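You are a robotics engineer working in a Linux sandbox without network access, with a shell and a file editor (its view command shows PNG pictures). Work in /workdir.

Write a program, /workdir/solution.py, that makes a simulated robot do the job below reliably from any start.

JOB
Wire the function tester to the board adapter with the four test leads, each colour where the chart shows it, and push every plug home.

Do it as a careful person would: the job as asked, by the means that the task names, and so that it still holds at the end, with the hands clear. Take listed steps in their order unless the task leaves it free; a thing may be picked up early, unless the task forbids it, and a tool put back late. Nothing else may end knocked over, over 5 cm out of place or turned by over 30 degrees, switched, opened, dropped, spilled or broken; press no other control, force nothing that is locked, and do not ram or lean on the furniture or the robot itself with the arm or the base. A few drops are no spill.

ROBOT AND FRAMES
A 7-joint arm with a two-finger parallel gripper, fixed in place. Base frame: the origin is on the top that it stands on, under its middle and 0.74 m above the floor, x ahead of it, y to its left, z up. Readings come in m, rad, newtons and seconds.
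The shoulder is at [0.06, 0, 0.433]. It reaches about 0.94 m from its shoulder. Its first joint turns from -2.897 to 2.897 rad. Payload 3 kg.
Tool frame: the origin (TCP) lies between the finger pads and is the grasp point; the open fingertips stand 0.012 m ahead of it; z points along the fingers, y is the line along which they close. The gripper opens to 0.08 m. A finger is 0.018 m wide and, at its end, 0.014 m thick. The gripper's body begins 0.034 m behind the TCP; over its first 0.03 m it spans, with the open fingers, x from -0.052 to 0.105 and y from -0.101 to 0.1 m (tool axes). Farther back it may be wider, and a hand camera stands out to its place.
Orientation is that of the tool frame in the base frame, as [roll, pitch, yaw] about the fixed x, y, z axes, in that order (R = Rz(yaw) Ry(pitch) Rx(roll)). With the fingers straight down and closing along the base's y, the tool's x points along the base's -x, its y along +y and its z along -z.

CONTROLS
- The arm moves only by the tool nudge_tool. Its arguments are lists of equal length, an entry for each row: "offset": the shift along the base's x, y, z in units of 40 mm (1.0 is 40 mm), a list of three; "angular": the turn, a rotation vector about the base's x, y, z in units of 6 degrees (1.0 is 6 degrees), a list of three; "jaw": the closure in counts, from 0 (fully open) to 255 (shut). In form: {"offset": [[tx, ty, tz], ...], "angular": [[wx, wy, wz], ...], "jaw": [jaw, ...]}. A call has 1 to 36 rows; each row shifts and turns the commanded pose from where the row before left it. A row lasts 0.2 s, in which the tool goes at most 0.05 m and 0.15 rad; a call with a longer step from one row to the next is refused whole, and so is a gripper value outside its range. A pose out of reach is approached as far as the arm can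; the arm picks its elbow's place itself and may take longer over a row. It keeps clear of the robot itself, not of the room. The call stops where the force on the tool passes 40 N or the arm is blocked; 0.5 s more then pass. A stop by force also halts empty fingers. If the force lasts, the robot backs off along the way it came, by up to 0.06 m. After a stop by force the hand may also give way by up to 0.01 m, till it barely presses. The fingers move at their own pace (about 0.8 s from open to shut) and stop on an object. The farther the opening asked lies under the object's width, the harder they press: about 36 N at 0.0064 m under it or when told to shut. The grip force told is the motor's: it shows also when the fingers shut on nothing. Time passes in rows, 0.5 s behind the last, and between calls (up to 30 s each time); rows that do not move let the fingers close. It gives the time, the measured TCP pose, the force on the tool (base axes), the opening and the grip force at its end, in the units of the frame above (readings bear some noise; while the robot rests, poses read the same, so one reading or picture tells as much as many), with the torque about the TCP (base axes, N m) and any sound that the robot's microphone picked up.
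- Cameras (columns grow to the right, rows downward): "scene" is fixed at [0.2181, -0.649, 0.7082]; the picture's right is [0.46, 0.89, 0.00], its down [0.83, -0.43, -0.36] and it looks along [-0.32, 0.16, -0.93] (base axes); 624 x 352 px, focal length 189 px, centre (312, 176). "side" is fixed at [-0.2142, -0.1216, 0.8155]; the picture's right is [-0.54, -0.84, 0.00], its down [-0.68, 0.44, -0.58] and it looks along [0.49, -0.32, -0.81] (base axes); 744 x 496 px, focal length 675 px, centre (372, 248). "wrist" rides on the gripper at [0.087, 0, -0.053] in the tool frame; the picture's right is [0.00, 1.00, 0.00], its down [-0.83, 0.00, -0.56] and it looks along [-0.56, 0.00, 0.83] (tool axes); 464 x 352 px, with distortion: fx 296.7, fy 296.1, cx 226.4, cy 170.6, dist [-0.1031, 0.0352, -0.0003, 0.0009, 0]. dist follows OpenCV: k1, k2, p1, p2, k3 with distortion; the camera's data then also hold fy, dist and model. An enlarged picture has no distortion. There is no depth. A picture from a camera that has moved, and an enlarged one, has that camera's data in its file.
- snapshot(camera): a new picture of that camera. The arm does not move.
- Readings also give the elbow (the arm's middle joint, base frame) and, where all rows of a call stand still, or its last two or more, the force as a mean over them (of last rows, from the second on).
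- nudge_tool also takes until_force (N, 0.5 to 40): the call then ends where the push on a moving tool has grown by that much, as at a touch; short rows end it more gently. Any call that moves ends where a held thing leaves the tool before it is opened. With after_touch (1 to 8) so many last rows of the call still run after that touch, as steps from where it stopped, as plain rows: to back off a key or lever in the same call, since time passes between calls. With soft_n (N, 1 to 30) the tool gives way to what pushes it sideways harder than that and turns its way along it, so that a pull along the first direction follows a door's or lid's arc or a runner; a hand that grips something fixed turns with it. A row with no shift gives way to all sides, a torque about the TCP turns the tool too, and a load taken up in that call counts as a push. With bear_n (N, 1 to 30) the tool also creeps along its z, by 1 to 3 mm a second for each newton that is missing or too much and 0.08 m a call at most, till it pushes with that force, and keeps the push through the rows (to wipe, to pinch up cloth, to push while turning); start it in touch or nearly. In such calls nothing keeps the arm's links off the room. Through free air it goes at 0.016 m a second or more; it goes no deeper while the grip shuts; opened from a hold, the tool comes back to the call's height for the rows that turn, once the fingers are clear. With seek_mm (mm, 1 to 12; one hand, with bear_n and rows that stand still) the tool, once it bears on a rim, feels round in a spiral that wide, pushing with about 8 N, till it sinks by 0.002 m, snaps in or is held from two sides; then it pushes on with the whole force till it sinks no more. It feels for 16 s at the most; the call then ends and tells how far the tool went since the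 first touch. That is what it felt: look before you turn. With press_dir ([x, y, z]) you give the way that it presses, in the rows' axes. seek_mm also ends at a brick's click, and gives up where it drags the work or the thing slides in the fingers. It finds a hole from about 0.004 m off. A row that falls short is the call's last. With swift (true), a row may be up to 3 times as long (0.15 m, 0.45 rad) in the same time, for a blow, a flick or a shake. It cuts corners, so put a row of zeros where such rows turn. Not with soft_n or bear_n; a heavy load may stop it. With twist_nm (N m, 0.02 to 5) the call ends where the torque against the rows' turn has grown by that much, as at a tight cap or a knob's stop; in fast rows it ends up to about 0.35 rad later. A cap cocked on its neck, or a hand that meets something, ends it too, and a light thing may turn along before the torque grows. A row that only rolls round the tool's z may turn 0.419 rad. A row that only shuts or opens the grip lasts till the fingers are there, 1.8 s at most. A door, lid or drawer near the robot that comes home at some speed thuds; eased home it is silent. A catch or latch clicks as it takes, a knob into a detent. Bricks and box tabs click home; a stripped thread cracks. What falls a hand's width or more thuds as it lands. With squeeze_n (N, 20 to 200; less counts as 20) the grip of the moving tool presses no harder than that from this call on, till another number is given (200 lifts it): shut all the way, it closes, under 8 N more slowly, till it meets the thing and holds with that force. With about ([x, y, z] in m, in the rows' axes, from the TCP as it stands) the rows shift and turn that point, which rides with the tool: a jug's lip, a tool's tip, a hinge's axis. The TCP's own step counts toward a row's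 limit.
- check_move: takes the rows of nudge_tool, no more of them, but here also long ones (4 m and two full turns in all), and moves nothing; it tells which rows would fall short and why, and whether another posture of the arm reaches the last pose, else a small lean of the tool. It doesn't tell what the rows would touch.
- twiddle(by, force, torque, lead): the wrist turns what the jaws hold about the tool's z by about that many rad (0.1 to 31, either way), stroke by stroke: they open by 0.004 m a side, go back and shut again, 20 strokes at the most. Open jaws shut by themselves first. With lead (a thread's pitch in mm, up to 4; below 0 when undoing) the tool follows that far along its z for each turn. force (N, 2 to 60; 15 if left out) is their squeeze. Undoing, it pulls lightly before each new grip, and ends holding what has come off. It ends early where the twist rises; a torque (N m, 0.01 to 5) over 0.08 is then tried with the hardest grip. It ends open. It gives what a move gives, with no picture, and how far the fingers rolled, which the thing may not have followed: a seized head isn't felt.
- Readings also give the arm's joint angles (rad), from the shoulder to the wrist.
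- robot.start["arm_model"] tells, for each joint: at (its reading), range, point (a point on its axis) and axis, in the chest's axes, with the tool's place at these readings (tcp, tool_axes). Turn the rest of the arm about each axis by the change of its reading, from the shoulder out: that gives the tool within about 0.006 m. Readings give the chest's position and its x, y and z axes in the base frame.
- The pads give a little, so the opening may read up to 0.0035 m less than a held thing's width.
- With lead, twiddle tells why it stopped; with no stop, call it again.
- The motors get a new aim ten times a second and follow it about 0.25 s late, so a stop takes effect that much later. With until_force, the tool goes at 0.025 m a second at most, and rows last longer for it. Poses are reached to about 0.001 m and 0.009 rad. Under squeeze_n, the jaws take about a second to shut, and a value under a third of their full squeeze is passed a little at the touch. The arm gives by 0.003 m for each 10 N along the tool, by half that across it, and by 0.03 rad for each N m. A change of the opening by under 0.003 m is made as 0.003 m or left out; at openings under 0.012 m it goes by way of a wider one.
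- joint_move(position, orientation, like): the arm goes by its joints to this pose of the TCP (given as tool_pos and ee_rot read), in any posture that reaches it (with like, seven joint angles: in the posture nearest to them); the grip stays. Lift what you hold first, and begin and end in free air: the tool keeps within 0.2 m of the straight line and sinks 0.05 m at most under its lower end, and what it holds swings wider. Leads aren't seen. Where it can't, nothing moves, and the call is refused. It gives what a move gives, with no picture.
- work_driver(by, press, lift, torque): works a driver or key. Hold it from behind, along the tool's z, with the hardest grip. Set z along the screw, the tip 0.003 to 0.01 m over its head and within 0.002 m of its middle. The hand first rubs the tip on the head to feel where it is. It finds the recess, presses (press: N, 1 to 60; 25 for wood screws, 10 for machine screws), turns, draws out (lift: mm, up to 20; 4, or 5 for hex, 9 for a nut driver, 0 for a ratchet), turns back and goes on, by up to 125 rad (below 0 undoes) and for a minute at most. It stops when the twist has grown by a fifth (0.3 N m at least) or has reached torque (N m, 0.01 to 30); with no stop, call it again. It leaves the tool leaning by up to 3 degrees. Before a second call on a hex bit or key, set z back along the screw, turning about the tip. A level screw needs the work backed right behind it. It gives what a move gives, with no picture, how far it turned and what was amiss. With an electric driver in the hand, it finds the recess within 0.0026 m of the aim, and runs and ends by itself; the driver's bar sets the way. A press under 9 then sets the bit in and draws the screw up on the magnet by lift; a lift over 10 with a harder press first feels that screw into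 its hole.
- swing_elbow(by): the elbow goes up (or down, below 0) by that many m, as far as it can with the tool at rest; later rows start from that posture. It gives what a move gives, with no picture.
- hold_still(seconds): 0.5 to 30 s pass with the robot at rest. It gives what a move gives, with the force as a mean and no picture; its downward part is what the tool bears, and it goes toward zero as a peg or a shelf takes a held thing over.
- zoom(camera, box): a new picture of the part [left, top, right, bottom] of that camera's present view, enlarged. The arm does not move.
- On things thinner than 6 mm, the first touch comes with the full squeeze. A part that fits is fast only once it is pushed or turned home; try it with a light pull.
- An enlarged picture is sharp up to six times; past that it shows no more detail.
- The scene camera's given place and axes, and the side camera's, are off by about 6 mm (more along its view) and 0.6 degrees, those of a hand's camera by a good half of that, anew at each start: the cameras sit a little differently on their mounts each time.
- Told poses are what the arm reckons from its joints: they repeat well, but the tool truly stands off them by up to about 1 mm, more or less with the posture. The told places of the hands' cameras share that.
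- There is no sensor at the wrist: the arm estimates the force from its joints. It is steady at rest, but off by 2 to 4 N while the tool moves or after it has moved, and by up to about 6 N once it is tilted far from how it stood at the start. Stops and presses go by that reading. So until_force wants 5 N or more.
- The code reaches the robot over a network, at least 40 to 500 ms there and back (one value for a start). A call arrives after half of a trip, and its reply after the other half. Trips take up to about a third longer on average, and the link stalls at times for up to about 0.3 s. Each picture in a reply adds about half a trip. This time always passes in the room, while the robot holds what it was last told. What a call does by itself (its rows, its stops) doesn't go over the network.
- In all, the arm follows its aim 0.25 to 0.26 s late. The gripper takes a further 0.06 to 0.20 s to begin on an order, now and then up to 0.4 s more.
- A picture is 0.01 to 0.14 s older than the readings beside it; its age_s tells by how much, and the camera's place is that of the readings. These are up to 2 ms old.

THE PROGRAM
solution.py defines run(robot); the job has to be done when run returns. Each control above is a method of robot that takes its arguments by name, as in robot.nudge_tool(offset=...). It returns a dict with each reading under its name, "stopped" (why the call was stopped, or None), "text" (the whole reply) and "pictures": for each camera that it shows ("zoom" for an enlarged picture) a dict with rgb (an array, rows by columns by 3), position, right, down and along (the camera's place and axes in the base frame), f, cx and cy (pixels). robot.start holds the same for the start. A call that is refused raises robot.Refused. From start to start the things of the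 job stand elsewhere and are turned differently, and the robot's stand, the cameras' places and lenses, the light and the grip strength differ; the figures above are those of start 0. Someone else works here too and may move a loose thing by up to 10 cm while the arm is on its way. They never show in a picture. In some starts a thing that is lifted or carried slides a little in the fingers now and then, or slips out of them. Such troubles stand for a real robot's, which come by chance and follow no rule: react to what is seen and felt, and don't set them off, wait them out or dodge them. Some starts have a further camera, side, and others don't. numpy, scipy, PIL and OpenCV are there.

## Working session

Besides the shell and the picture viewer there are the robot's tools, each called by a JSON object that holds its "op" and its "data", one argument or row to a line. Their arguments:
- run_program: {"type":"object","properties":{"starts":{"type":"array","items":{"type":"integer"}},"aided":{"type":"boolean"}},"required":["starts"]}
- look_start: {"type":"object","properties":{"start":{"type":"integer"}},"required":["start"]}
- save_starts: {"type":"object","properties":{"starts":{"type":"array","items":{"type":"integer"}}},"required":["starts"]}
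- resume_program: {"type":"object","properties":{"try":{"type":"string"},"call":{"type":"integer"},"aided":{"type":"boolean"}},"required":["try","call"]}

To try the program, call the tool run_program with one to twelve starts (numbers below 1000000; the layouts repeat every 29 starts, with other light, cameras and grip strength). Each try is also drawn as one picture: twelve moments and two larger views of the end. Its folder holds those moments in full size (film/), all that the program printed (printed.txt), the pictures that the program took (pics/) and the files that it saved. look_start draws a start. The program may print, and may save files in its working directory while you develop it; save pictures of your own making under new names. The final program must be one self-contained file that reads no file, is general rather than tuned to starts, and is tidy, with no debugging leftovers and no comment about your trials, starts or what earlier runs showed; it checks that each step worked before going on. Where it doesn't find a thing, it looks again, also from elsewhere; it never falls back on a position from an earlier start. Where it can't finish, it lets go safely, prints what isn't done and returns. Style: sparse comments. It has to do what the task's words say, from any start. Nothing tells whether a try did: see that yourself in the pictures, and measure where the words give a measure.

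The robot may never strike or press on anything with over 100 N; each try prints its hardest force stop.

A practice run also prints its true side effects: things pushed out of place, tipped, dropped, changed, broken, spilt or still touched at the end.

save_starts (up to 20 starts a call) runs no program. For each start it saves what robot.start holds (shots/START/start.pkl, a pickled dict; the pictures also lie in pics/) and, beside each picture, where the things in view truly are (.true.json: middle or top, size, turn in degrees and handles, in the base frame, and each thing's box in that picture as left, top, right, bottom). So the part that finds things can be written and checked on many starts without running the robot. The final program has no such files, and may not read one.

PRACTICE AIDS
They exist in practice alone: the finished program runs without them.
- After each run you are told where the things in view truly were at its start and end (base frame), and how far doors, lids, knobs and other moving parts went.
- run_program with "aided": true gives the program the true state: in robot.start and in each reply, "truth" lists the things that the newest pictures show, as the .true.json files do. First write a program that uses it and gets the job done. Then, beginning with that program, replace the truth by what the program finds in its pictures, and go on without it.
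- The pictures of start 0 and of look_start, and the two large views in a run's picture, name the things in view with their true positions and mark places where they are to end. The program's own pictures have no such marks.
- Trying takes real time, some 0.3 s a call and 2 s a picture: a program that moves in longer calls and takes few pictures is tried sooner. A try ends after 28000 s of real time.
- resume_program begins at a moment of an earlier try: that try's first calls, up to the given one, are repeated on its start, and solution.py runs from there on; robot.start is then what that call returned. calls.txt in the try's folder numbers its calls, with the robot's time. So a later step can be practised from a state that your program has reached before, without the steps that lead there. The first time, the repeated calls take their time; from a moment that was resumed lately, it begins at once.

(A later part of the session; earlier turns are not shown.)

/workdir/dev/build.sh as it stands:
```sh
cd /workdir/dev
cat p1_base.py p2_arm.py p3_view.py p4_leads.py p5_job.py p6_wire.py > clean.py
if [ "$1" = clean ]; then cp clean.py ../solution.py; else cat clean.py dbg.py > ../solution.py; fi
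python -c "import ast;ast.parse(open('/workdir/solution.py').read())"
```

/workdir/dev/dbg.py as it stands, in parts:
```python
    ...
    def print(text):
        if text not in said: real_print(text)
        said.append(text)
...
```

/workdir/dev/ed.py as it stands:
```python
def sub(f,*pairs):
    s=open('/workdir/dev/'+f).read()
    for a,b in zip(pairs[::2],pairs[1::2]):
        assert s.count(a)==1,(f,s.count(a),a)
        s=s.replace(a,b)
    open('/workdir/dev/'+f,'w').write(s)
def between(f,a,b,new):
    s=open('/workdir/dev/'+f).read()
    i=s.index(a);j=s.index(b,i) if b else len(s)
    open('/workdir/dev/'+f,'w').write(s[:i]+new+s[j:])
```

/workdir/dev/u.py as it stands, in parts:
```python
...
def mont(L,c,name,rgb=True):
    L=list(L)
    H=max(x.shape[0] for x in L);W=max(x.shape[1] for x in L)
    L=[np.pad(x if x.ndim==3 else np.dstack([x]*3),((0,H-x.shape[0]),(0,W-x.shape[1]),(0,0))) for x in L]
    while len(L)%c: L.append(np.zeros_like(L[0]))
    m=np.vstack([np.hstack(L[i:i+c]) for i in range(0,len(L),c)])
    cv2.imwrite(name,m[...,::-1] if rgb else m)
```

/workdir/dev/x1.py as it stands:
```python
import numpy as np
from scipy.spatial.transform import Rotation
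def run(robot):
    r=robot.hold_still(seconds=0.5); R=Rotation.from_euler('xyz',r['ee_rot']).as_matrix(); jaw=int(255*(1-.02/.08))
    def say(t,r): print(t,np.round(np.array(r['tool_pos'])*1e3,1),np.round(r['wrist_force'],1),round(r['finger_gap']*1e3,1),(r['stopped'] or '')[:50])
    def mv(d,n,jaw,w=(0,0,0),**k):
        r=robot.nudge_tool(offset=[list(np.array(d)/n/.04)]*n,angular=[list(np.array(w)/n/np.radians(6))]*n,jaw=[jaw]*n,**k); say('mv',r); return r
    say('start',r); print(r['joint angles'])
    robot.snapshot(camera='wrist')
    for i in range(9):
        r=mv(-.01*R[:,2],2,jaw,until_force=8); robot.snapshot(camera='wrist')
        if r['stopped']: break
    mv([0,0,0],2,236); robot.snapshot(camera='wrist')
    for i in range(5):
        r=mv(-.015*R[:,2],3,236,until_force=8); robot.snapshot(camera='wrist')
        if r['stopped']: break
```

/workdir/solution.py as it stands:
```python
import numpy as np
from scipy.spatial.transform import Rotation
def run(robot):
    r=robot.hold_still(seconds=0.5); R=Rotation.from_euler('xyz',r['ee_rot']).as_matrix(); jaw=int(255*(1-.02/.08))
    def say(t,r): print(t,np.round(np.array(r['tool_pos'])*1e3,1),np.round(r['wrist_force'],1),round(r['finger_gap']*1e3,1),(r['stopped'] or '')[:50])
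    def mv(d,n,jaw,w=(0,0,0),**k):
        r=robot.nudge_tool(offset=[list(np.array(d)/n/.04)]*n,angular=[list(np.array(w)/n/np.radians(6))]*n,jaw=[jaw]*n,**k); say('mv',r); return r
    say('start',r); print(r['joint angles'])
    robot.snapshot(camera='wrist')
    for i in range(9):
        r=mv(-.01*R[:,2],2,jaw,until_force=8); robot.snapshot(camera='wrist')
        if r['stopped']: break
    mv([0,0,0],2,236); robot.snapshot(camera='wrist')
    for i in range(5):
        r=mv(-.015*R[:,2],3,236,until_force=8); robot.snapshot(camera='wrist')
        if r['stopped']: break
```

{"op": "resume_program", "data": {
  "try": "029_start99",
  "call": 535
}}

```text
start 99: the program ran to its end; ended at 775 s after 20 calls; force stops 0; side effects: rig black lead is still touched; picture: runs/030_start99/film.png
truly, at the start (base frame, m): red test lead middle [0.23, -0.598, 0.003]; red test plug middle [0.251, -0.45, 0.007], turned -30.0 degrees; red test plug middle [0.347, -0.504, 0.007], turned -30.0 degrees; black test lead middle [0.081, -0.355, 0.004]; black test plug middle [0.089, -0.205, 0.007], turned -30.0 degrees; black test plug middle [0.192, -0.251, 0.007], turned -24.0 degrees; yellow test lead middle [0.368, -0.671, 0.003]; yellow test plug middle [0.446, -0.542, 0.007], turned -52.0 degrees; yellow test plug middle [0.513, -0.629, 0.007], turned -52.0 degrees; blue test lead middle [0.04, -0.354, 0.004]; blue test plug middle [0.13, -0.236, 0.007], turned -57.0 degrees; blue test plug middle [0.188, -0.325, 0.007], turned -58.0 degrees
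truly, at the end (base frame, m): red test lead middle [0.265, -0.35, 0.023]; red test plug middle [0.222, -0.181, 0.036], turned -45.0 degrees; red test plug middle [0.441, -0.4, 0.036], turned -45.0 degrees; black test lead middle [0.32, -0.337, 0.068]; black test plug middle [0.249, -0.209, 0.04], turned 132.0 degrees; black test plug middle [0.497, -0.456, 0.036], turned 133.0 degrees; yellow test lead middle [0.293, -0.39, 0.035]; yellow test plug middle [0.08, -0.361, 0.007], turned -76.0 degrees; yellow test plug middle [0.413, -0.371, 0.036], turned -46.0 degrees; blue test lead middle [0.365, -0.42, 0.04]; blue test plug middle [0.526, -0.484, 0.036], turned -46.0 degrees; blue test plug middle [0.336, -0.294, 0.036], turned -45.0 degrees; wiring chart middle [0.547, -0.16, 0.133], turned -45.0 degrees; returns bin middle [0.194, 0.209, 0.03], turned -45.0 degrees
start [ 244.7 -216.4   48.2] [ 2.4 -4.4  1.5] 19.4 
[-1.876, 0.789, 0.398, 2.623, -1.665, 0.058, -0.668]
mv [ 242.3 -218.2   57.6] [ 1.1 -4.9 -1.6] 19.4 
mv [ 239.9 -220.8   67.3] [ 1.9 -2.8 -1.9] 19.4 
mv [ 238.1 -222.8   76.5] [ 1.8 -1.5 -3.7] 19.4 
mv [ 235.8 -225.1   85.5] [ 3.9 -3.6 -6.4] 19.4 
mv [ 234.3 -227.7   94.5] [ 4.1 -4.  -9.5] 19.0 
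mv [ 232.1 -229.7  102.7] [  4.8  -6.5 -13. ] 18.7 
mv [ 231.8 -231.2  105.5] [  5.2  -4.4 -12.4] 18.7 stopped in row 2: the force on the tool changed by
mv [ 230.8 -229.9  106. ] [  2.   -4.8 -10.6] 5.4 
mv [ 230.9 -230.8  107. ] [  2.1  -4.5 -10.9] 5.4 stopped in row 3: the force on the tool changed by
```

```bash
cd /workdir/dev; python - <<'E'
from u import *
import os
f=sorted(glob.glob('../runs/030_start99/pics/*wrist.png'),key=lambda s:int(os.path.basename(s).split('_')[0]));print(len(f),f[-1])
mont([cv2.imread(x) for x in f[-10:][1:-1]],4,'/workdir/v/a.png',rgb=False)
E
```

```text
10 ../runs/030_start99/pics/609_wrist.png
```

View /workdir/v/a.png

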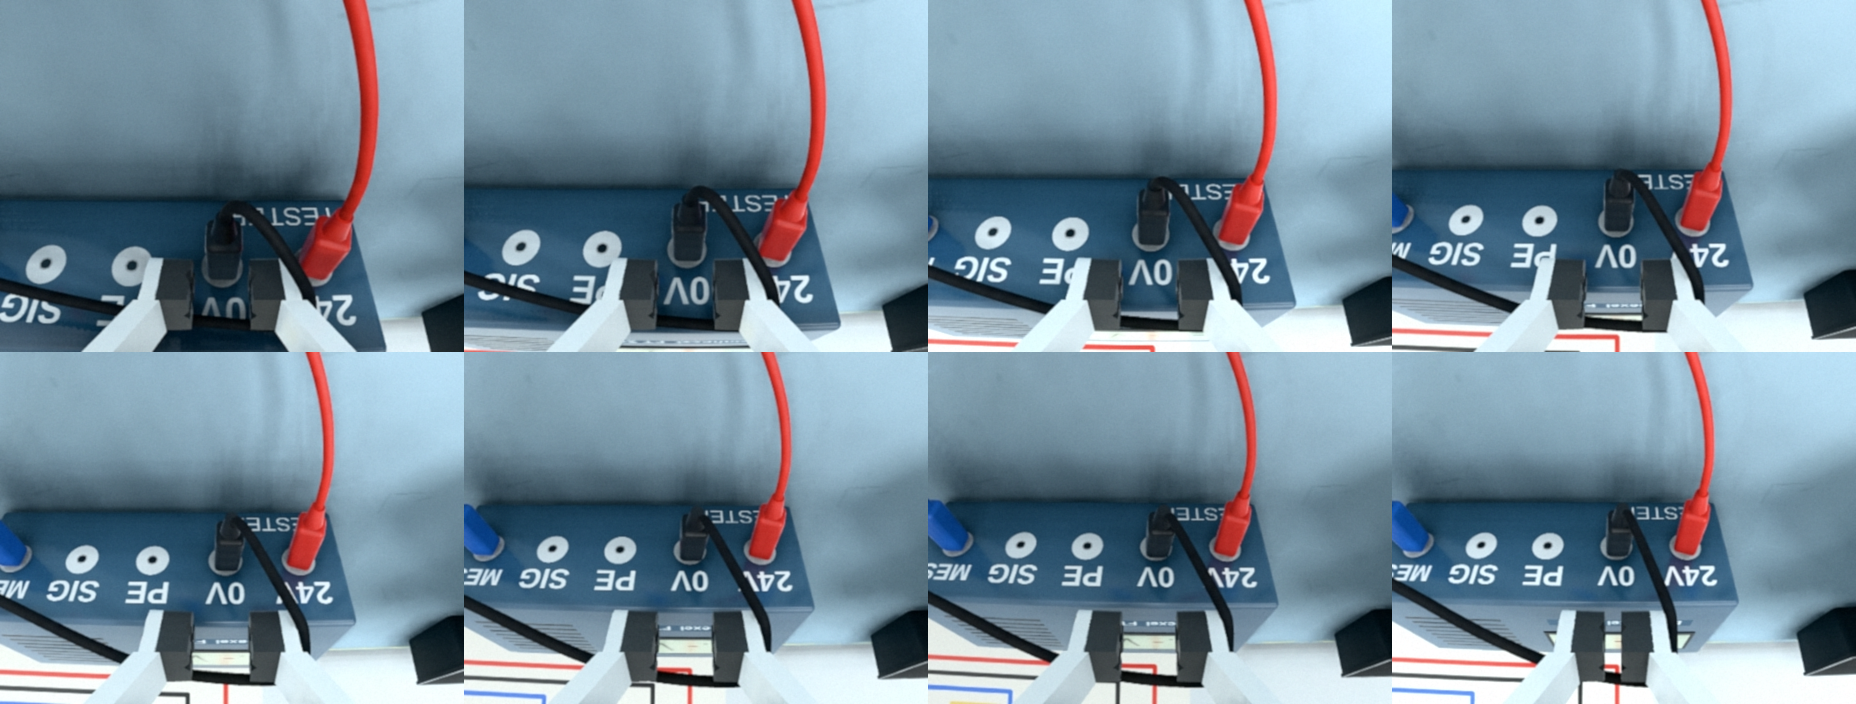

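```bash
cd /workdir/dev; python - <<'E'
from ed import *
between('x1.py',"    robot.snapshot(camera='wrist')\n    for i in range(9)",None,'''    back=R[:,0]*[1,1,0]; back/=np.linalg.norm(back)
    mv(-.085*R[:,2],6,jaw,until_force=8); robot.snapshot(camera='wrist')
    mv(.07*back-[0,0,.015],8,jaw,until_force=8); robot.snapshot(camera='wrist')
    mv([0,0,.03],4,jaw,until_force=8); robot.snapshot(camera='wrist')
    mv([0,0,.03],4,jaw,until_force=8); robot.snapshot(camera='wrist')
    mv([0,0,.03],4,jaw,until_force=8); robot.snapshot(camera='wrist')
''')
E
cp x1.py ../solution.py
```

```text
(no output)
```

{"op": "resume_program", "data": {
  "try": "029_start99",
  "call": 535
}}

```text
start 99: the program ran to its end; ended at 773 s after 11 calls; force stops 0; side effects: rig black lead is still touched; picture: runs/031_start99/film.png
truly, at the start (base frame, m): red test lead middle [0.23, -0.598, 0.003]; red test plug middle [0.251, -0.45, 0.007], turned -30.0 degrees; red test plug middle [0.347, -0.504, 0.007], turned -30.0 degrees; black test lead middle [0.081, -0.355, 0.004]; black test plug middle [0.089, -0.205, 0.007], turned -30.0 degrees; black test plug middle [0.192, -0.251, 0.007], turned -24.0 degrees; yellow test lead middle [0.368, -0.671, 0.003]; yellow test plug middle [0.446, -0.542, 0.007], turned -52.0 degrees; yellow test plug middle [0.513, -0.629, 0.007], turned -52.0 degrees; blue test lead middle [0.04, -0.354, 0.004]; blue test plug middle [0.13, -0.236, 0.007], turned -57.0 degrees; blue test plug middle [0.188, -0.325, 0.007], turned -58.0 degrees
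truly, at the end (base frame, m): red test lead middle [0.263, -0.35, 0.023]; red test plug middle [0.222, -0.181, 0.036], turned -45.0 degrees; red test plug middle [0.441, -0.4, 0.036], turned -45.0 degrees; black test lead middle [0.314, -0.339, 0.063]; black test plug middle [0.249, -0.209, 0.04], turned 132.0 degrees; black test plug middle [0.497, -0.456, 0.036], turned 132.0 degrees; yellow test lead middle [0.292, -0.388, 0.035]; yellow test plug middle [0.079, -0.357, 0.007], turned -75.0 degrees; yellow test plug middle [0.413, -0.371, 0.036], turned -46.0 degrees; blue test lead middle [0.363, -0.419, 0.039]; blue test plug middle [0.526, -0.484, 0.036], turned -46.0 degrees; blue test plug middle [0.336, -0.294, 0.036], turned -45.0 degrees; wiring chart middle [0.547, -0.16, 0.133], turned -45.0 degrees
start [ 244.7 -216.4   48.2] [ 2.4 -4.4  1.5] 19.4 
[-1.876, 0.789, 0.398, 2.623, -1.665, 0.058, -0.668]
mv [ 235.2 -226.3   86.5] [ 1.  -5.  -1.3] 19.4 stopped in row 4: the force on the tool changed by
mv [ 219.3 -241.6   81.7] [ 1.7 -2.6 -2.6] 19.4 stopped in row 4: the force on the tool changed by
mv [ 220.5 -241.5   88.6] [ 5.2 -0.7 -5. ] 19.4 stopped in row 3: the force on the tool changed by
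mv [ 220.7 -241.2   92.1] [ 5.6 -1.7 -6.8] 19.0 stopped in row 2: the force on the tool changed by
mv [ 221.  -241.4   93.7] [ 3.6 -0.6 -7.9] 19.0 stopped in row 2: the force on the tool changed by
```

```bash
cd /workdir/dev && sh build.sh && wc -l p*.py && cat p6_wire.py
```

```text
  132 p1_base.py
  207 p2_arm.py
  144 p3_view.py
  254 p4_leads.py
  167 p5_job.py
  630 p6_wire.py
   22 pcb.py
 1556 total
    def study_chart(self):
        centre = self.origin + 0.216 * self.inward + 0.13 * UP
        for distance, slant, aside in ((0.48, 1.0, 0), (0.55, 0.9, 0), (0.45, 1.1, 0.06), (0.45, 1.1, -0.06)):
            view = self.look(centre - 0.04 * self.inward + aside * self.along, distance, self.inward, slant, 0.3)
            wiring = view and read_chart(view, centre, self.along, turn(self.along, -0.33) @ UP)
            if wiring:
                self.wiring, self.open = wiring, set(wiring)
                return
        raise GiveUp("the chart could not be read")

    def plug_at(self, socket, depth=PIN, roll=0.0, height=0.0):
        entry = self.entries[socket]
        return Pose(self.sockets[socket] + depth * entry + height * UP, turn(entry, roll) @ level(entry))

    def seated(self, without=None):
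        return [plug_block(self.plug_at(socket)) for socket in set(self.wiring) - self.open - {without}]

    def anchors(self, colour):
        return [self.plug_at(socket) for socket in set(self.wiring) - self.open if self.wiring[socket] == colour]

    def open_for(self, colour):
        return sorted(socket for socket in self.open if self.wiring[socket] == colour)

    def away(self, socket):
        return np.sign(self.along @ (self.sockets[socket] - self.arm.pivots[0]))

    def insertion(self, socket, held):
        """The tool's poses above the socket, before it and with the plug home."""
        return [tool_for(self.plug_at(socket, depth, self.rolls[socket], height), held)
                for depth, height in ((-0.015, 0.04), (-0.015, 0), (PIN, 0))]

    def room(self, pose, gap, plugs):
        return np.minimum(self.arm.hand_room(pose, plugs), finger_room(pose, gap, plugs))

    def plan_sockets(self):
        """Near the stand the hand must lean away from it, and then needs some other sockets empty."""
        self.rolls, self.needs_empty, self.show_poses, held = {}, {}, {}, nominal_grip(LOW_GRIP)
        for socket in self.wiring:
            best = (np.inf, 0)
            for roll in np.arange(0, 0.7, 0.05):
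                self.rolls[socket] = self.away(socket) * roll
                poses = self.insertion(socket, held)
                cost = 3 * roll + 300 * max(0, 0.01 - min(self.arm.hand_room(pose) for pose in poses))
                if cost < best[0]:
                    best = min(best, (cost + self.arm.route(poses)[1] / 3, self.rolls[socket]))
            self.rolls[socket] = best[1]
            self.needs_empty[socket] = {
                other for other in self.wiring if other != socket and 0.002 > min(
                    self.room(pose, 0.02, [plug_block(self.plug_at(other))]) for pose in self.insertion(socket, held))}
            for aside in (0, 0.05, 0.1, 0.15):
                spot = self.sockets[socket] - 0.13 * self.inward + self.away(socket) * aside * self.along
                pose = self.show_poses[socket] = Pose(spot + 0.05 * UP, hand_axes(self.inward, -0.25))
                if self.arm.hand_room(pose) > 0.03 and self.arm.route([pose])[1] < 1.5:
                    break

    def screens(self):
        return [*STAND, *self.boxes, *self.seated(), *finger_blocks(self.arm.pose, self.arm.gap)]

    def survey(self):
        """The bench's map and the loose plugs by colour; looks from more places while some are missing."""
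        bench = Bench(self.origin, self.inward, {self.wiring[socket] for socket in set(self.wiring) - self.open})
        side = np.sign(self.along @ (self.arm.pose.p - self.origin) + 1e-9)
        rounds = (((0.29, -0.15), (0, -0.18), (-0.29, -0.15)),
                  ((-0.15, -0.25), (0.15, -0.25), (0.38, -0.24), (0.36, 0), (-0.36, 0), (-0.38, -0.24)))
        self.arm.set_gap(0.08)
        for places, scatter in zip(rounds, (0.01, 0.04)):
            for u, n in places + self.arm.rng.uniform(-scatter, scatter, np.shape(places)):
                view = self.look(self.origin + side * u * self.along + n * self.inward, 0.43, self.inward, 0, 0.3)
                if view:
                    bench.add(view, self.screens())
            loose = {colour: bench.plugs(colour, len(self.open_for(colour))) for colour in COLOURS}
            if sum(map(len, loose.values())) == len(self.open):
                break
        for colour, plugs in loose.items():
            if len(plugs) == len(self.open_for(colour)) - 1:
                plugs += filter(None, [bench.far_end(colour, (plugs + self.anchors(colour))[0])])
        return bench, loose

    def look_closely(self, bench, colour, plug):
        """Adds a look from straight above a plug to the map; gives the plug as seen there, or None."""
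        middle = plug_block(plug).centre
        view = self.look(middle, 0.24, self.inward, 0, 0.1)
        if view:
            bench.add(view, self.screens())
        found = bench.plugs(colour, len(self.open_for(colour)))
        return min((seen for seen in found if np.linalg.norm(plug_block(seen).centre - middle) < 0.04),
                   key=lambda seen: np.linalg.norm(seen.p - plug.p), default=None)

    def cramped(self, plug, seated):
        """For one or many plug poses: how hard it is for the arm to get at the plug."""
        pick = tool_for(plug, nominal_grip(LOW_GRIP))
        radius = np.linalg.norm((pick.p - self.arm.pivots[0])[..., :2], axis=-1)
        return (100 * np.maximum(0, 0.02 - self.room(pick, GRIP_GAP, seated + self.boxes[:2]))
                + 25 * np.maximum(0, np.abs(radius - 0.51) - 0.21))

    def laid_cable(self, colour):
        """Roughly where a lead will lie when both its plugs are in."""
        a, b = (boot_of(self.plug_at(socket)) for socket, its in self.wiring.items() if its == colour)
        t, span = np.linspace(0, 1, 60)[:, None], np.linalg.norm(b - a)
        sag = 0.54 * np.sqrt(max(0, LEAD_LENGTH ** 2 - span ** 2)) * self.inward
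        pinch = 0.47 * (span - 0.16) * unit(b - a)
        return ((1 - t) ** 3 * a + t ** 3 * b
                + 3 * t * (1 - t) * ((1 - t) * (a + pinch) + t * (b - pinch) - sag))

    def foresee(self, bench, colour, plugs):
        """A lead as it lies, with all the ways to go on with it."""
        sockets, done = self.open_for(colour), Stage(colour, [], self.laid_cable(colour), [])

        def move(plug, socket, after, extra=0):
            cost = np.linalg.norm(self.sockets[socket] - plug.p) + min(3, self.cramped(plug, self.seated()))
            return Move(plug, socket, cost + extra, after)

        stage = Stage(colour, sockets, bench.spots(colour), [])
        if len(plugs) == 1:
            stage.moves = [move(plugs[0], socket, done) for socket in sockets]
        if len(plugs) == 2:
            halves = [bench.cable(colour, plug)[:22] for plug in plugs]
            for (a, b), (socket, rest) in product(((0, 1), (1, 0)), (sockets, sockets[::-1])):
                plug, partner, goal = plugs[a], plugs[b], self.plug_at(socket)
                grip, home = grip_of(plug), grip_of(goal)
                chain = np.r_[[grip], spaced(np.r_[halves[a], halves[b][::-1]], 0.025), [front_of(partner)]]
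                path = np.r_[np.linspace(grip, home - 0.09 * self.inward, 11), [home - 0.045 * self.inward, home]]
                turns = wrap(angle_of(goal.R[:, 0]) - angle_of(plug.R[:, 0])) * np.minimum(1, np.arange(13) / 10)
                (cable,), ends = dragged(chain, (path - grip)[:, None], turns[:, None])
                moved, cable = Pose(ends.p[0], ends.R[0]), spaced(cable, 0.005)
                spans = np.array([plug.p - partner.p, goal.p - partner.p, goal.p - self.sockets[rest]])
                swaps = np.count_nonzero(np.diff(np.sign(spans @ self.along)))
                extra = (swaps + 3 * nearness(cable[:60], grip_of(moved))
                         + 10 * np.linalg.norm(plug_block(moved).centre - plug_block(partner).centre))
                stage.moves.append(move(plug, socket, Stage(colour, [rest], cable, [move(moved, rest, done)]), extra))
        return stage

    def blocks(self, socket, later):
        return any(socket in self.needs_empty[other] for other in later)

    def plan_moves(self, bench, loose):
        """The insertions that can come next, first those by which the fewest plugs get covered or swept along."""
        crossings = {colour: bench.crossings(colour, plugs) for colour, plugs in loose.items() if plugs}

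        @lru_cache(None)
        def hindrance(stage, move):
            under = crossings[move.after.colour][stage.colour]
            swept = (nearness(stage.cable, under) * (1 - nearness(move.after.cable, under))).max(initial=0)
            return (100 * self.blocks(move.socket, stage.sockets) + 0.1 * (len(stage.sockets) == 1)
                    + (3 if len(stage.sockets) < 2 else 1) * nearness(stage.cable, grip_of(move.plug))
                    + 3 * swept * bool(stage.sockets))

        def options(stages):
            for i, stage in enumerate(stages):
                for move in stage.moves:
                    cost = move.cost + sum(hindrance(other, move) for other in stages if other is not stage)
                    yield cost + remaining((*stages[:i], move.after, *stages[i + 1:])), move

        @lru_cache(None)
        def remaining(stages):
            return min((cost for cost, _ in options(stages)), default=0)

        ranked = sorted(options([self.foresee(bench, colour, loose[colour]) for colour in COLOURS]), key=by_cost)
        return [(cost, move) for cost, move in ranked if not self.blocks(move.socket, self.open)]

    def plan_grasp(self, bench, colour, plug):
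        """A grip that leaves all cables outside the fingers, which may have to push one off the plug.

        It is higher where a cable lies flat beside the plug, and narrow where the fingers must press one down."""
        def crossed(layer, pose, zone):
            return bench.under(layer, pose, zone).max() > 0.6

        if self.failures_at(plug.p) > 1:
            return None
        others, fixed = bench.others(colour), self.seated() + self.boxes[:2]
        hanging = [other for other in bench.hanging if other != colour]
        before = crossed(others, plug, BEFORE_GRIP)
        behind = any(crossed(np.minimum(others, bench.layer(other)), plug, BEHIND_GRIP) for other in hanging)
        at_box = (self.origin - plug.p) @ self.inward < 0.05
        penned = behind and (before or at_box or crossed(others, plug, WAY_FORWARD))
        landings = [-back for back in (0.012, 0.022, 0.032) if not behind]
        grips = [*product((LOW_GRIP, HIGH_GRIP), (0, 0.2, -0.2), [GRIP_GAP], [0]),
                 *product([LOW_GRIP], [0], [GRIP_GAP], landings),
                 *product([HIGH_GRIP], [0], [TIGHT_GAP], [0, *landings])]
        for height, skew, gap, landing in grips:
            draw = 0 if penned else 0.04 * behind - 0.03 * bool(before or landing)
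            grasp = Grasp(plug, skew, nominal_grip(height), gap, landing, draw, 3 * penned + 2.5 * (gap == TIGHT_GAP))
            axis, poses = shifted(plug, landing * plug.R[:, 0]), taking(grasp)
            obstacles = bench.tall if height == HIGH_GRIP else bench.anything
            in_the_way = (crossed(obstacles, swivelled(axis, skew), UNDER_FINGERS)
                          or any(crossed(bench.layer(other) * (bench.ahead < HANGING), axis, BETWEEN_FINGERS)
                                 for other in hanging if other != "black"))
            if not (crossed(others, axis, GRIP_ZONE) or in_the_way and gap == GRIP_GAP
                    or min(self.room(pose, gap, fixed) for pose in poses) < 0.002 or self.arm.route(poses)[1] > 6):
                return grasp
        return None

    def failures_at(self, spot):
        return sum(np.linalg.norm(spot - other) < 0.012 for other in self.failed)

    def ways(self, first, last):
        """Chains of tool poses from one pose to another, turning either way round."""
        swing = wrap(angle_of(last.R[:, 1]) - angle_of(first.R[:, 1]))
        for angle in (swing, swing - 2 * np.pi * np.sign(swing))[:1 + int(abs(swing) > 0.1)]:
            rest = Rotation.from_matrix((turn(UP, angle) @ first.R).T @ last.R).as_rotvec()
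            count = int(max(np.linalg.norm(last.p - first.p) / 0.08, abs(angle) / 0.4, np.linalg.norm(rest) / 0.25))
            for arch in (0, 0.035, 0.07):
                poses = [Pose(first.p + t * (last.p - first.p) + arch * (t < 1) * UP,
                              turn(UP, t * angle) @ first.R @ Rotation.from_rotvec(t * rest).as_matrix())
                         for t in np.linspace(0, 1, count + 2)[1:]]
                if all(self.arm.hand_room(pose) > 0.012 for pose in poses[:-1]):
                    yield poses
                    break

    def plan_pickup(self, grasp, socket):
        """The posture above the plug from which it can be carried to the socket, or None."""
        poses = taking(grasp)
        routes = [self.arm.route(poses + way) for way in self.ways(poses[-1], self.show_poses[socket])]
        chain, _ = min(routes, key=lambda route: route[1], default=(None, 0))
        return chain[0] if chain else None

    def sight_plug(self, colour, guess, spread, half_width, roll=0.0):
        view = self.picture(guess.p - BODY_MIDDLE * guess.R[:, 0], half_width)
        return fit_plug(view, colour, guess, spread, finger_blocks(self.arm.pose, self.arm.gap), roll=roll)

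    def take(self, colour, grasp, posture):
        arm = self.arm
        arm.set_gap(grasp.gap + 0.03 * abs(grasp.skew))
        if not arm.reach(posture):
            raise Setback("the plug was not reached")
        plug, match = self.sight_plug(colour, grasp.plug, (0.004, 0.004, 0, 0, 0, 0.1), 0.07)
        ahead, aside, _ = seen_from(grasp.plug, plug).p
        if match < 0.6 or abs(aside) > 0.008 or abs(ahead) > 0.015:
            raise Setback("the plug does not lie where it was seen")
        # Seen aslant, a plug that lies on a cable seems farther off than it is.
        plug = shifted(plug, (np.clip(ahead, -0.002, 0.002) - ahead) * plug.R[:, 0])
        _, landed, pick, *lifting = taking(grasp._replace(plug=plug))
        self.shut_on_plug(*(landed, pick)[:1 + bool(grasp.landing)])
        self.holding = pick
        for pose in lifting:
            self.check_hold(arm.slide(pose, 0.005, until_force=12))

    def shut_on_plug(self, *poses):
        arm, across = self.arm, poses[0].R[:, 1]
        if not (arm.can_slide(poses[0]) and arm.slide(shifted(poses[0], 0.025 * unit(UP - across[2] * across)))
                and all(arm.slide(pose, 0.004, until_force=8) or arm.near(pose, 0.003, 0.05) for pose in poses)):
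            raise Setback("the fingers did not get round the plug")
        arm.set_gap(0)
        if not 0.0105 < arm.gap < 0.018:
            raise Setback("the fingers did not close on the plug alone")

    def check_hold(self, arrived=True):
        if self.arm.gap < 0.009:
            self.holding = None
            raise Setback("the plug slipped out")
< truncated lines 260-373 >
...et])
        if spot:
            self.unplug(socket, spot, self.wiring[socket])
        elif self.grip_in(socket):
            self.regrip(socket)
            self.arm.heard.discard("snap")
            self.push_home(socket, nominal_grip(LOW_GRIP), (18,) if self.is_home(socket) else (23, 32))

    def unplug(self, socket, spot, freed):
        """Draws a plug out again, to lie at the spot till the lead of the freed colour is in."""
        held = nominal_grip(LOW_GRIP)
        self.failed.append(self.sockets[socket])
        self.regrip(socket)
        self.unchecked.add(socket // 5)
        if self.advance(socket, held, -0.012, 0.002) > -0.005:
            raise Setback("the plug did not come out")
        self.holding = tool_for(spot, held)
        self.open.add(socket)
        self.unpressed.discard(socket)
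        self.parked = (self.parked - set(self.open_for(freed))) | {socket}
        del self.depths[socket]

    def review(self, box):
        """Looks at a box's plugs from above, to see how deep each is in its socket."""
        self.arm.set_gap(0.08)
        view = self.look(self.sockets[5 * box + 2] - 0.035 * self.inward, 0.25, self.inward, 0.1, 0.12)
        if not view:
            raise Setback("the plugs could not be looked at")
        screens = [*STAND[:2], *self.boxes, *finger_blocks(self.arm.pose, self.arm.gap)]
        for socket in [socket for socket in self.depths if socket // 5 == box]:
            colour, guess = self.wiring[socket], self.plug_at(socket, PIN - 0.002, self.rolls[socket])
            plug, match = fit_plug(view, colour, guess, (0.004, 0.001, 0, 0, 0, 0), screens, self.seated())
            self.depths[socket] = pin_depth(view, colour, self.sockets[socket], self.entries[socket])
            if match < 0.5 or self.depth_in(socket, plug) < 0.001:
                self.open.add(socket)
                self.unpressed.discard(socket)
            else:
                if not self.is_home(socket) and self.presses[socket] < 5:
                    self.unpressed.add(socket)
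                self.open.discard(socket)
        self.unchecked.remove(box)

    def let_go(self):
        """Lays down a plug that is still held, opens the hand a little and draws it back."""
        arm = self.arm
        if self.holding is not None:
            pick = self.holding
            try:
                arm.slide(shifted(arm.pose, UP * max(0, 0.08 - arm.pose.p[2])))
                self.carry(shifted(pick, 0.07 * UP))
            except Setback:
                pass
            if self.holding is not None:
                arm.slide(shifted(arm.pose, UP * (pick.p[2] + 0.002 - arm.pose.p[2])), 0.005, until_force=8)
            self.holding = None
        if not arm.near(arm.aim, 0.002, 1):
            arm.slide(arm.pose, 0.004)
        if arm.jaw == 255:
            arm.set_gap(max(0.02, arm.gap + 0.006))
        if arm.pose.p[2] < 0.09:
            arm.slide(shifted(arm.pose, -0.085 * arm.pose.R[:, 2]))

    def from_edge(self, points):
        return BENCH_DEPTH + (points - self.origin) @ self.inward

    def resting_cost(self, bench, colour, plugs, clearances):
        """For many poses of a plug: how hard it would be to take it from there, now or later."""
        to_others, to_tall = (bench.under(gaps, plugs, patch((-46, -37, -28), (0,))).min(-1) for gaps in clearances)
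        later = [self.laid_cable(other) for other in COLOURS if other != colour and self.open_for(other)]
        seats = [plug_block(self.plug_at(socket)) for socket in set(self.wiring) - set(self.open_for(colour))]
        return (self.cramped(plugs, seats) + 5 * np.clip((0.05 - to_tall) / 0.03, 0, 1)
                + 2 * np.clip(1 - to_others / 0.04, 0, 1) + 0.7 * nearness(np.reshape(later, (-1, 3)), grip_of(plugs))
                + 0.5 * (1 - plugs.R[..., 0] @ self.inward)
                + 60 * np.maximum(0, 0.07 - self.from_edge(grip_of(plugs))))

    def drags(self, bench, colour, plug, partners, coming):
        """Ways to draw a plug by its cable to a free place, away from a coming cable: (cost, grip pose, shift)."""
        cable, own, others = bench.cable(colour, plug), bench.layer(colour), bench.others(colour)
        clearances, anchors = bench.clearances(colour, np.r_[[plug.p], cable[:20]]), self.anchors(colour)
        to_edge = np.inf if anchors else max(0, self.from_edge(cable).min())
        for i in range(2, min(len(cable) - 1, 31), 2):
            run, ends = flat(cable[i - 1] - cable[i + 1]), cable[i] + PULLS
            spot, beside = Pose(cable[i], level(run)), np.abs(AROUND_CABLE[:, 1]) > 0.0075
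            if (bench.under(others, spot, AROUND_CABLE).max() > 0.5 or bench.at(own, cable[i - 1:i + 2]).min() < 0.3
                    or bench.under(own, spot, AROUND_CABLE[beside]).max() > 0.6
                    or self.from_edge(cable[i]) < 0.025):
                continue
            steps = np.linspace(0.1, 1, 10)[:, None, None] * PULLS
            chain = np.r_[spaced(cable[i::-1], 0.02), [front_of(plug)]]
            _, plugs = dragged(chain, steps, np.zeros(steps.shape[:2]))
            cost = (self.resting_cost(bench, colour, plugs, clearances) + 5 * nearness(coming, grip_of(plugs))
                    + 0.04 * i + 3 * np.linalg.norm(PULLS, axis=1) + 15 * np.maximum(0, -PULLS @ self.inward - to_edge))
            sweeping = sum(weight * np.clip(2 - bench.at(gaps, cable[i] + steps).min(0) / 0.01, 0, 1)
                           for weight, gaps in zip((6, 3), clearances))
            allowed = ((unit(PULLS) @ run < 0.3) | (i < 5)) & (np.linalg.norm(plugs.p - plug.p, axis=1) > 0.02)
            for points in (ends, plugs.p):
                allowed &= (self.from_edge(points) > 0.03) & (np.abs((points - self.origin) @ self.along) < 0.42)
            for boot in map(boot_of, partners + anchors):
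                slack = max(0.8 * (LEAD_LENGTH - 0.01 * i), np.linalg.norm(cable[i] - boot))
                cost += (200 if anchors else 20) * np.maximum(0, np.linalg.norm(ends - boot, axis=1) - slack)
            for swing, tilt in product((0, 0.5, -0.5, np.pi, np.pi + 0.5, np.pi - 0.5), (0, 0.4, -0.4)):
                axes = hand_axes(turn(UP, swing) @ run, tilt)
                grip = Pose((cable[i] - 0.01 * axes[:, 2]) * [1, 1, 0] + (CABLE_GRIP + 0.007 * abs(tilt)) * UP, axes)
                if self.failures_at(grip.p):
                    continue
                rooms = [self.room(shifted(grip, t * PULLS), 0.02, self.seated() + self.boxes[:2]) for t in (0, 0.5, 1)]
                for k in np.flatnonzero(allowed & (cost < 10) & (np.min(rooms, 0) > 0.003)):
                    yield cost[k] + sweeping[k] + 0.8 * abs(np.sin(swing)) + 2 * abs(tilt), grip, PULLS[k]

    def plan_drag(self, bench, colour, plug, partners, coming=np.empty((0, 3))):
        unreachable = []
        for cost, grip, shift in sorted(self.drags(bench, colour, plug, partners, coming), key=by_cost):
            if sum(grip is other for other in unreachable) < 2 and len(unreachable) < 80:
                chain, strain = self.arm.route([shifted(grip, by) for by in (0.08 * UP, 0, shift / 2, shift)])
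                if strain < 4:
                    # A plug that hangs over the bench's edge would catch on it unless it is lifted.
                    return Drag(cost, grip, shift, 0.09 * (self.from_edge(plug_block(plug).centre) < 0.015), chain[0])
                unreachable.append(grip)
        return None

    def drag(self, grip, shift, lift, posture):
        arm = self.arm
        self.failed.append(grip.p)
        arm.set_gap(0.02)
        if not (arm.reach(posture) and arm.can_slide(grip) and arm.slide(shifted(grip, 0.015 * UP))):
            raise Setback("the cable was not reached")
        arm.slide(grip, 0.0015, until_force=8)
        if arm.pose.p[2] < grip.p[2] + 0.0015:
            arm.set_gap(0)
        if not 0.0008 < arm.gap < 0.0048:
            raise Setback("the cable was not caught")
        for by in (0, lift * UP + shift / 4, shift) if lift else (0, shift):
            goal = shifted(grip, by + 0.006 * UP)
            if not (arm.can_slide(goal) and arm.slide(goal, 0.005, until_force=10 if lift else 7)):
                back = 0 if lift else np.clip((arm.pose.p - grip.p) @ unit(shift), 0, 0.025)
                arm.slide(shifted(arm.pose, -back * unit(shift)), 0.005)
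                raise Setback("the cable was not drawn all the way")

    def plan_clearing(self, bench, loose, move):
        """A drag that first frees another lead's plug, which would be hard to get at after this move."""
        drags, bare = [], Bench(self.origin, self.inward, set())
        for colour in COLOURS:
            for plug in loose[colour] * (colour != self.wiring[move.socket] and self.cleared[colour] < 3):
                trouble = 5 * nearness(move.after.cable, grip_of(plug))
                if self.cramped(plug, self.seated()) > 1 and not self.plan_grasp(bare, colour, plug):
                    trouble += 5
                drag = trouble > 3.2 and self.plan_drag(bench, colour, plug, but(loose[colour], plug), move.after.cable)
                if drag and drag.cost < trouble:
                    drags.append((drag.cost - trouble, colour, drag))
        _, colour, drag = min(drags, key=by_cost, default=(0, None, None))
        self.cleared[colour] += 1
        return drag

    def can_unplug(self, socket):
        return (self.needs_empty[socket] <= self.parked and self.grip_in(socket) is not None
                and self.failures_at(self.sockets[socket]) < 2)

    def parking_place(self, bench, socket, avoid):
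        """A free place for a socket's plug that takes its cable away from a point, or None."""
        colour = self.wiring[socket]
        other, = (end for end, its in self.wiring.items() if its == colour and end != socket)
        tether = boot_of(self.plug_at(other))
        boots = bench.points[250:480:15, 150:950:15].reshape(-1, 1, 3)
        headings = bearing(angle_of(boots - tether) + np.linspace(-1.2, 1.2, 5))
        plugs = Pose(boots + BOOT_END * headings, level(headings))
        cables = np.linspace(tether, boots, 12)
        cost = (self.resting_cost(bench, colour, plugs, bench.clearances(colour, tether[None]))
                + 30 * np.abs(np.linalg.norm(boots - tether, axis=2) - 0.65 * LEAD_LENGTH)
                + 40 * np.maximum(0, 0.15 - np.linalg.norm((cables - avoid)[..., :2], axis=-1).min(0))
                + 5 * np.linalg.norm(boots - self.sockets[socket], axis=2)
                - np.sum(headings * flat(boots - tether), -1))
        for index in zip(*np.unravel_index(cost.argsort(axis=None)[:40], cost.shape)):
            spot = Pose(plugs.p[index], plugs.R[index])
            pick = tool_for(spot, nominal_grip(LOW_GRIP))
            if self.arm.route([shifted(pick, 0.07 * UP), pick])[1] < 3:
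                return spot
        return None

    def plan_unplugging(self, bench, colour, point):
        """The step that takes out the plug whose lead is most in the way of this colour at a point, or None."""
        def remoteness(socket):
            shown = (bench.layer(self.wiring[socket]) > 0.8) & (self.wiring[socket] != colour)
            gap = np.linalg.norm(bench.points[shown] - point, axis=1).min(initial=0.05)
            return np.linalg.norm(self.sockets[socket] - point) + 5 * gap + 0.05 * self.tried[socket]

        sockets = list(filter(self.can_unplug, set(self.wiring) - self.open))
        if not sockets or len(self.parked) > 3:
            return None
        socket = min(sockets, key=remoteness)
        spot = self.parking_place(bench, socket, point)
        return spot and partial(self.unplug, socket, spot, colour)

    def step(self):
        """Puts in the next plug, or first draws a plug free, or takes out one whose lead pens it in."""
        bench, loose = self.survey()
        tried, options, waiting = set(), [], self.parked if self.open - self.parked else ()
        for cost, move in self.plan_moves(bench, loose):
            if id(move.plug) in tried or move.socket in waiting or any(option[0] <= cost for option in options):
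                continue
            tried.add(id(move.plug))
            colour = self.wiring[move.socket]
            plug = self.look_closely(bench, colour, move.plug)
            grasp = plug and self.plan_grasp(bench, colour, plug)
            posture = grasp and self.plan_pickup(grasp, move.socket)
            if posture is not None:
                options.append((cost + grasp.risk, partial(self.connect, move.socket, grasp, posture), move))
            if posture is None or grasp.risk:
                drag = self.plan_drag(bench, colour, plug or move.plug, but(loose[colour], move.plug))
                if drag:
                    options.append((cost + 0.7 * drag.cost, partial(self.drag, *drag[1:]), None))
                unplugging = self.plan_unplugging(bench, colour, grip_of(plug or move.plug))
                if unplugging:
                    options.append((cost + UNPLUGGING_COST, unplugging, None))
        if not options:
            self.failed, self.parked, self.unchecked = [], set(), {socket // 5 for socket in self.depths}
            raise Setback("no plug can be taken or drawn free")
        _, action, move = min(options, key=by_cost)
        drag = move and self.plan_clearing(bench, loose, move)
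        if drag:
            self.drag(*drag[1:])
        else:
            action()

    def wire(self):
        self.find_boxes()
        self.study_chart()
        self.plan_sockets()
        fewest, patience = len(self.open), PATIENCE
        while self.unchecked or self.unpressed or self.open:
            if not patience:
                raise GiveUp("no more headway was made")
            try:
                if self.unchecked:
                    self.review(min(self.unchecked))
                elif self.unpressed:
                    self.press(min(self.unpressed))
                else:
                    self.step()
            except (Setback, self.robot.Refused) as setback:
                print(f"Trying again: {setback}.")
            self.let_go()
            if "pop" in self.arm.heard:
                self.arm.heard.remove("pop")
                self.unchecked = {0, 1}
            patience = PATIENCE if len(self.open) < fewest else patience - 1
            fewest = min(fewest, len(self.open))

    def report(self):
        missing = [f"{colour} in {SOCKET_NAMES[socket]}" for socket, colour in sorted(self.wiring.items())
                   if not self.is_home(socket)]
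        if not self.wiring:
            print("Not done: no lead is plugged in.")
        elif missing:
            print(f"Not done: {', '.join(missing)}.")
        else:
            print("Done: all plugs are home.")


def run(robot):
    job = Job(robot)
    try:
        job.wire()
    except Exception as reason:
        print(f"Stopping: {reason}.")
        with suppress(robot.Refused):
            job.let_go()
    job.report()
```

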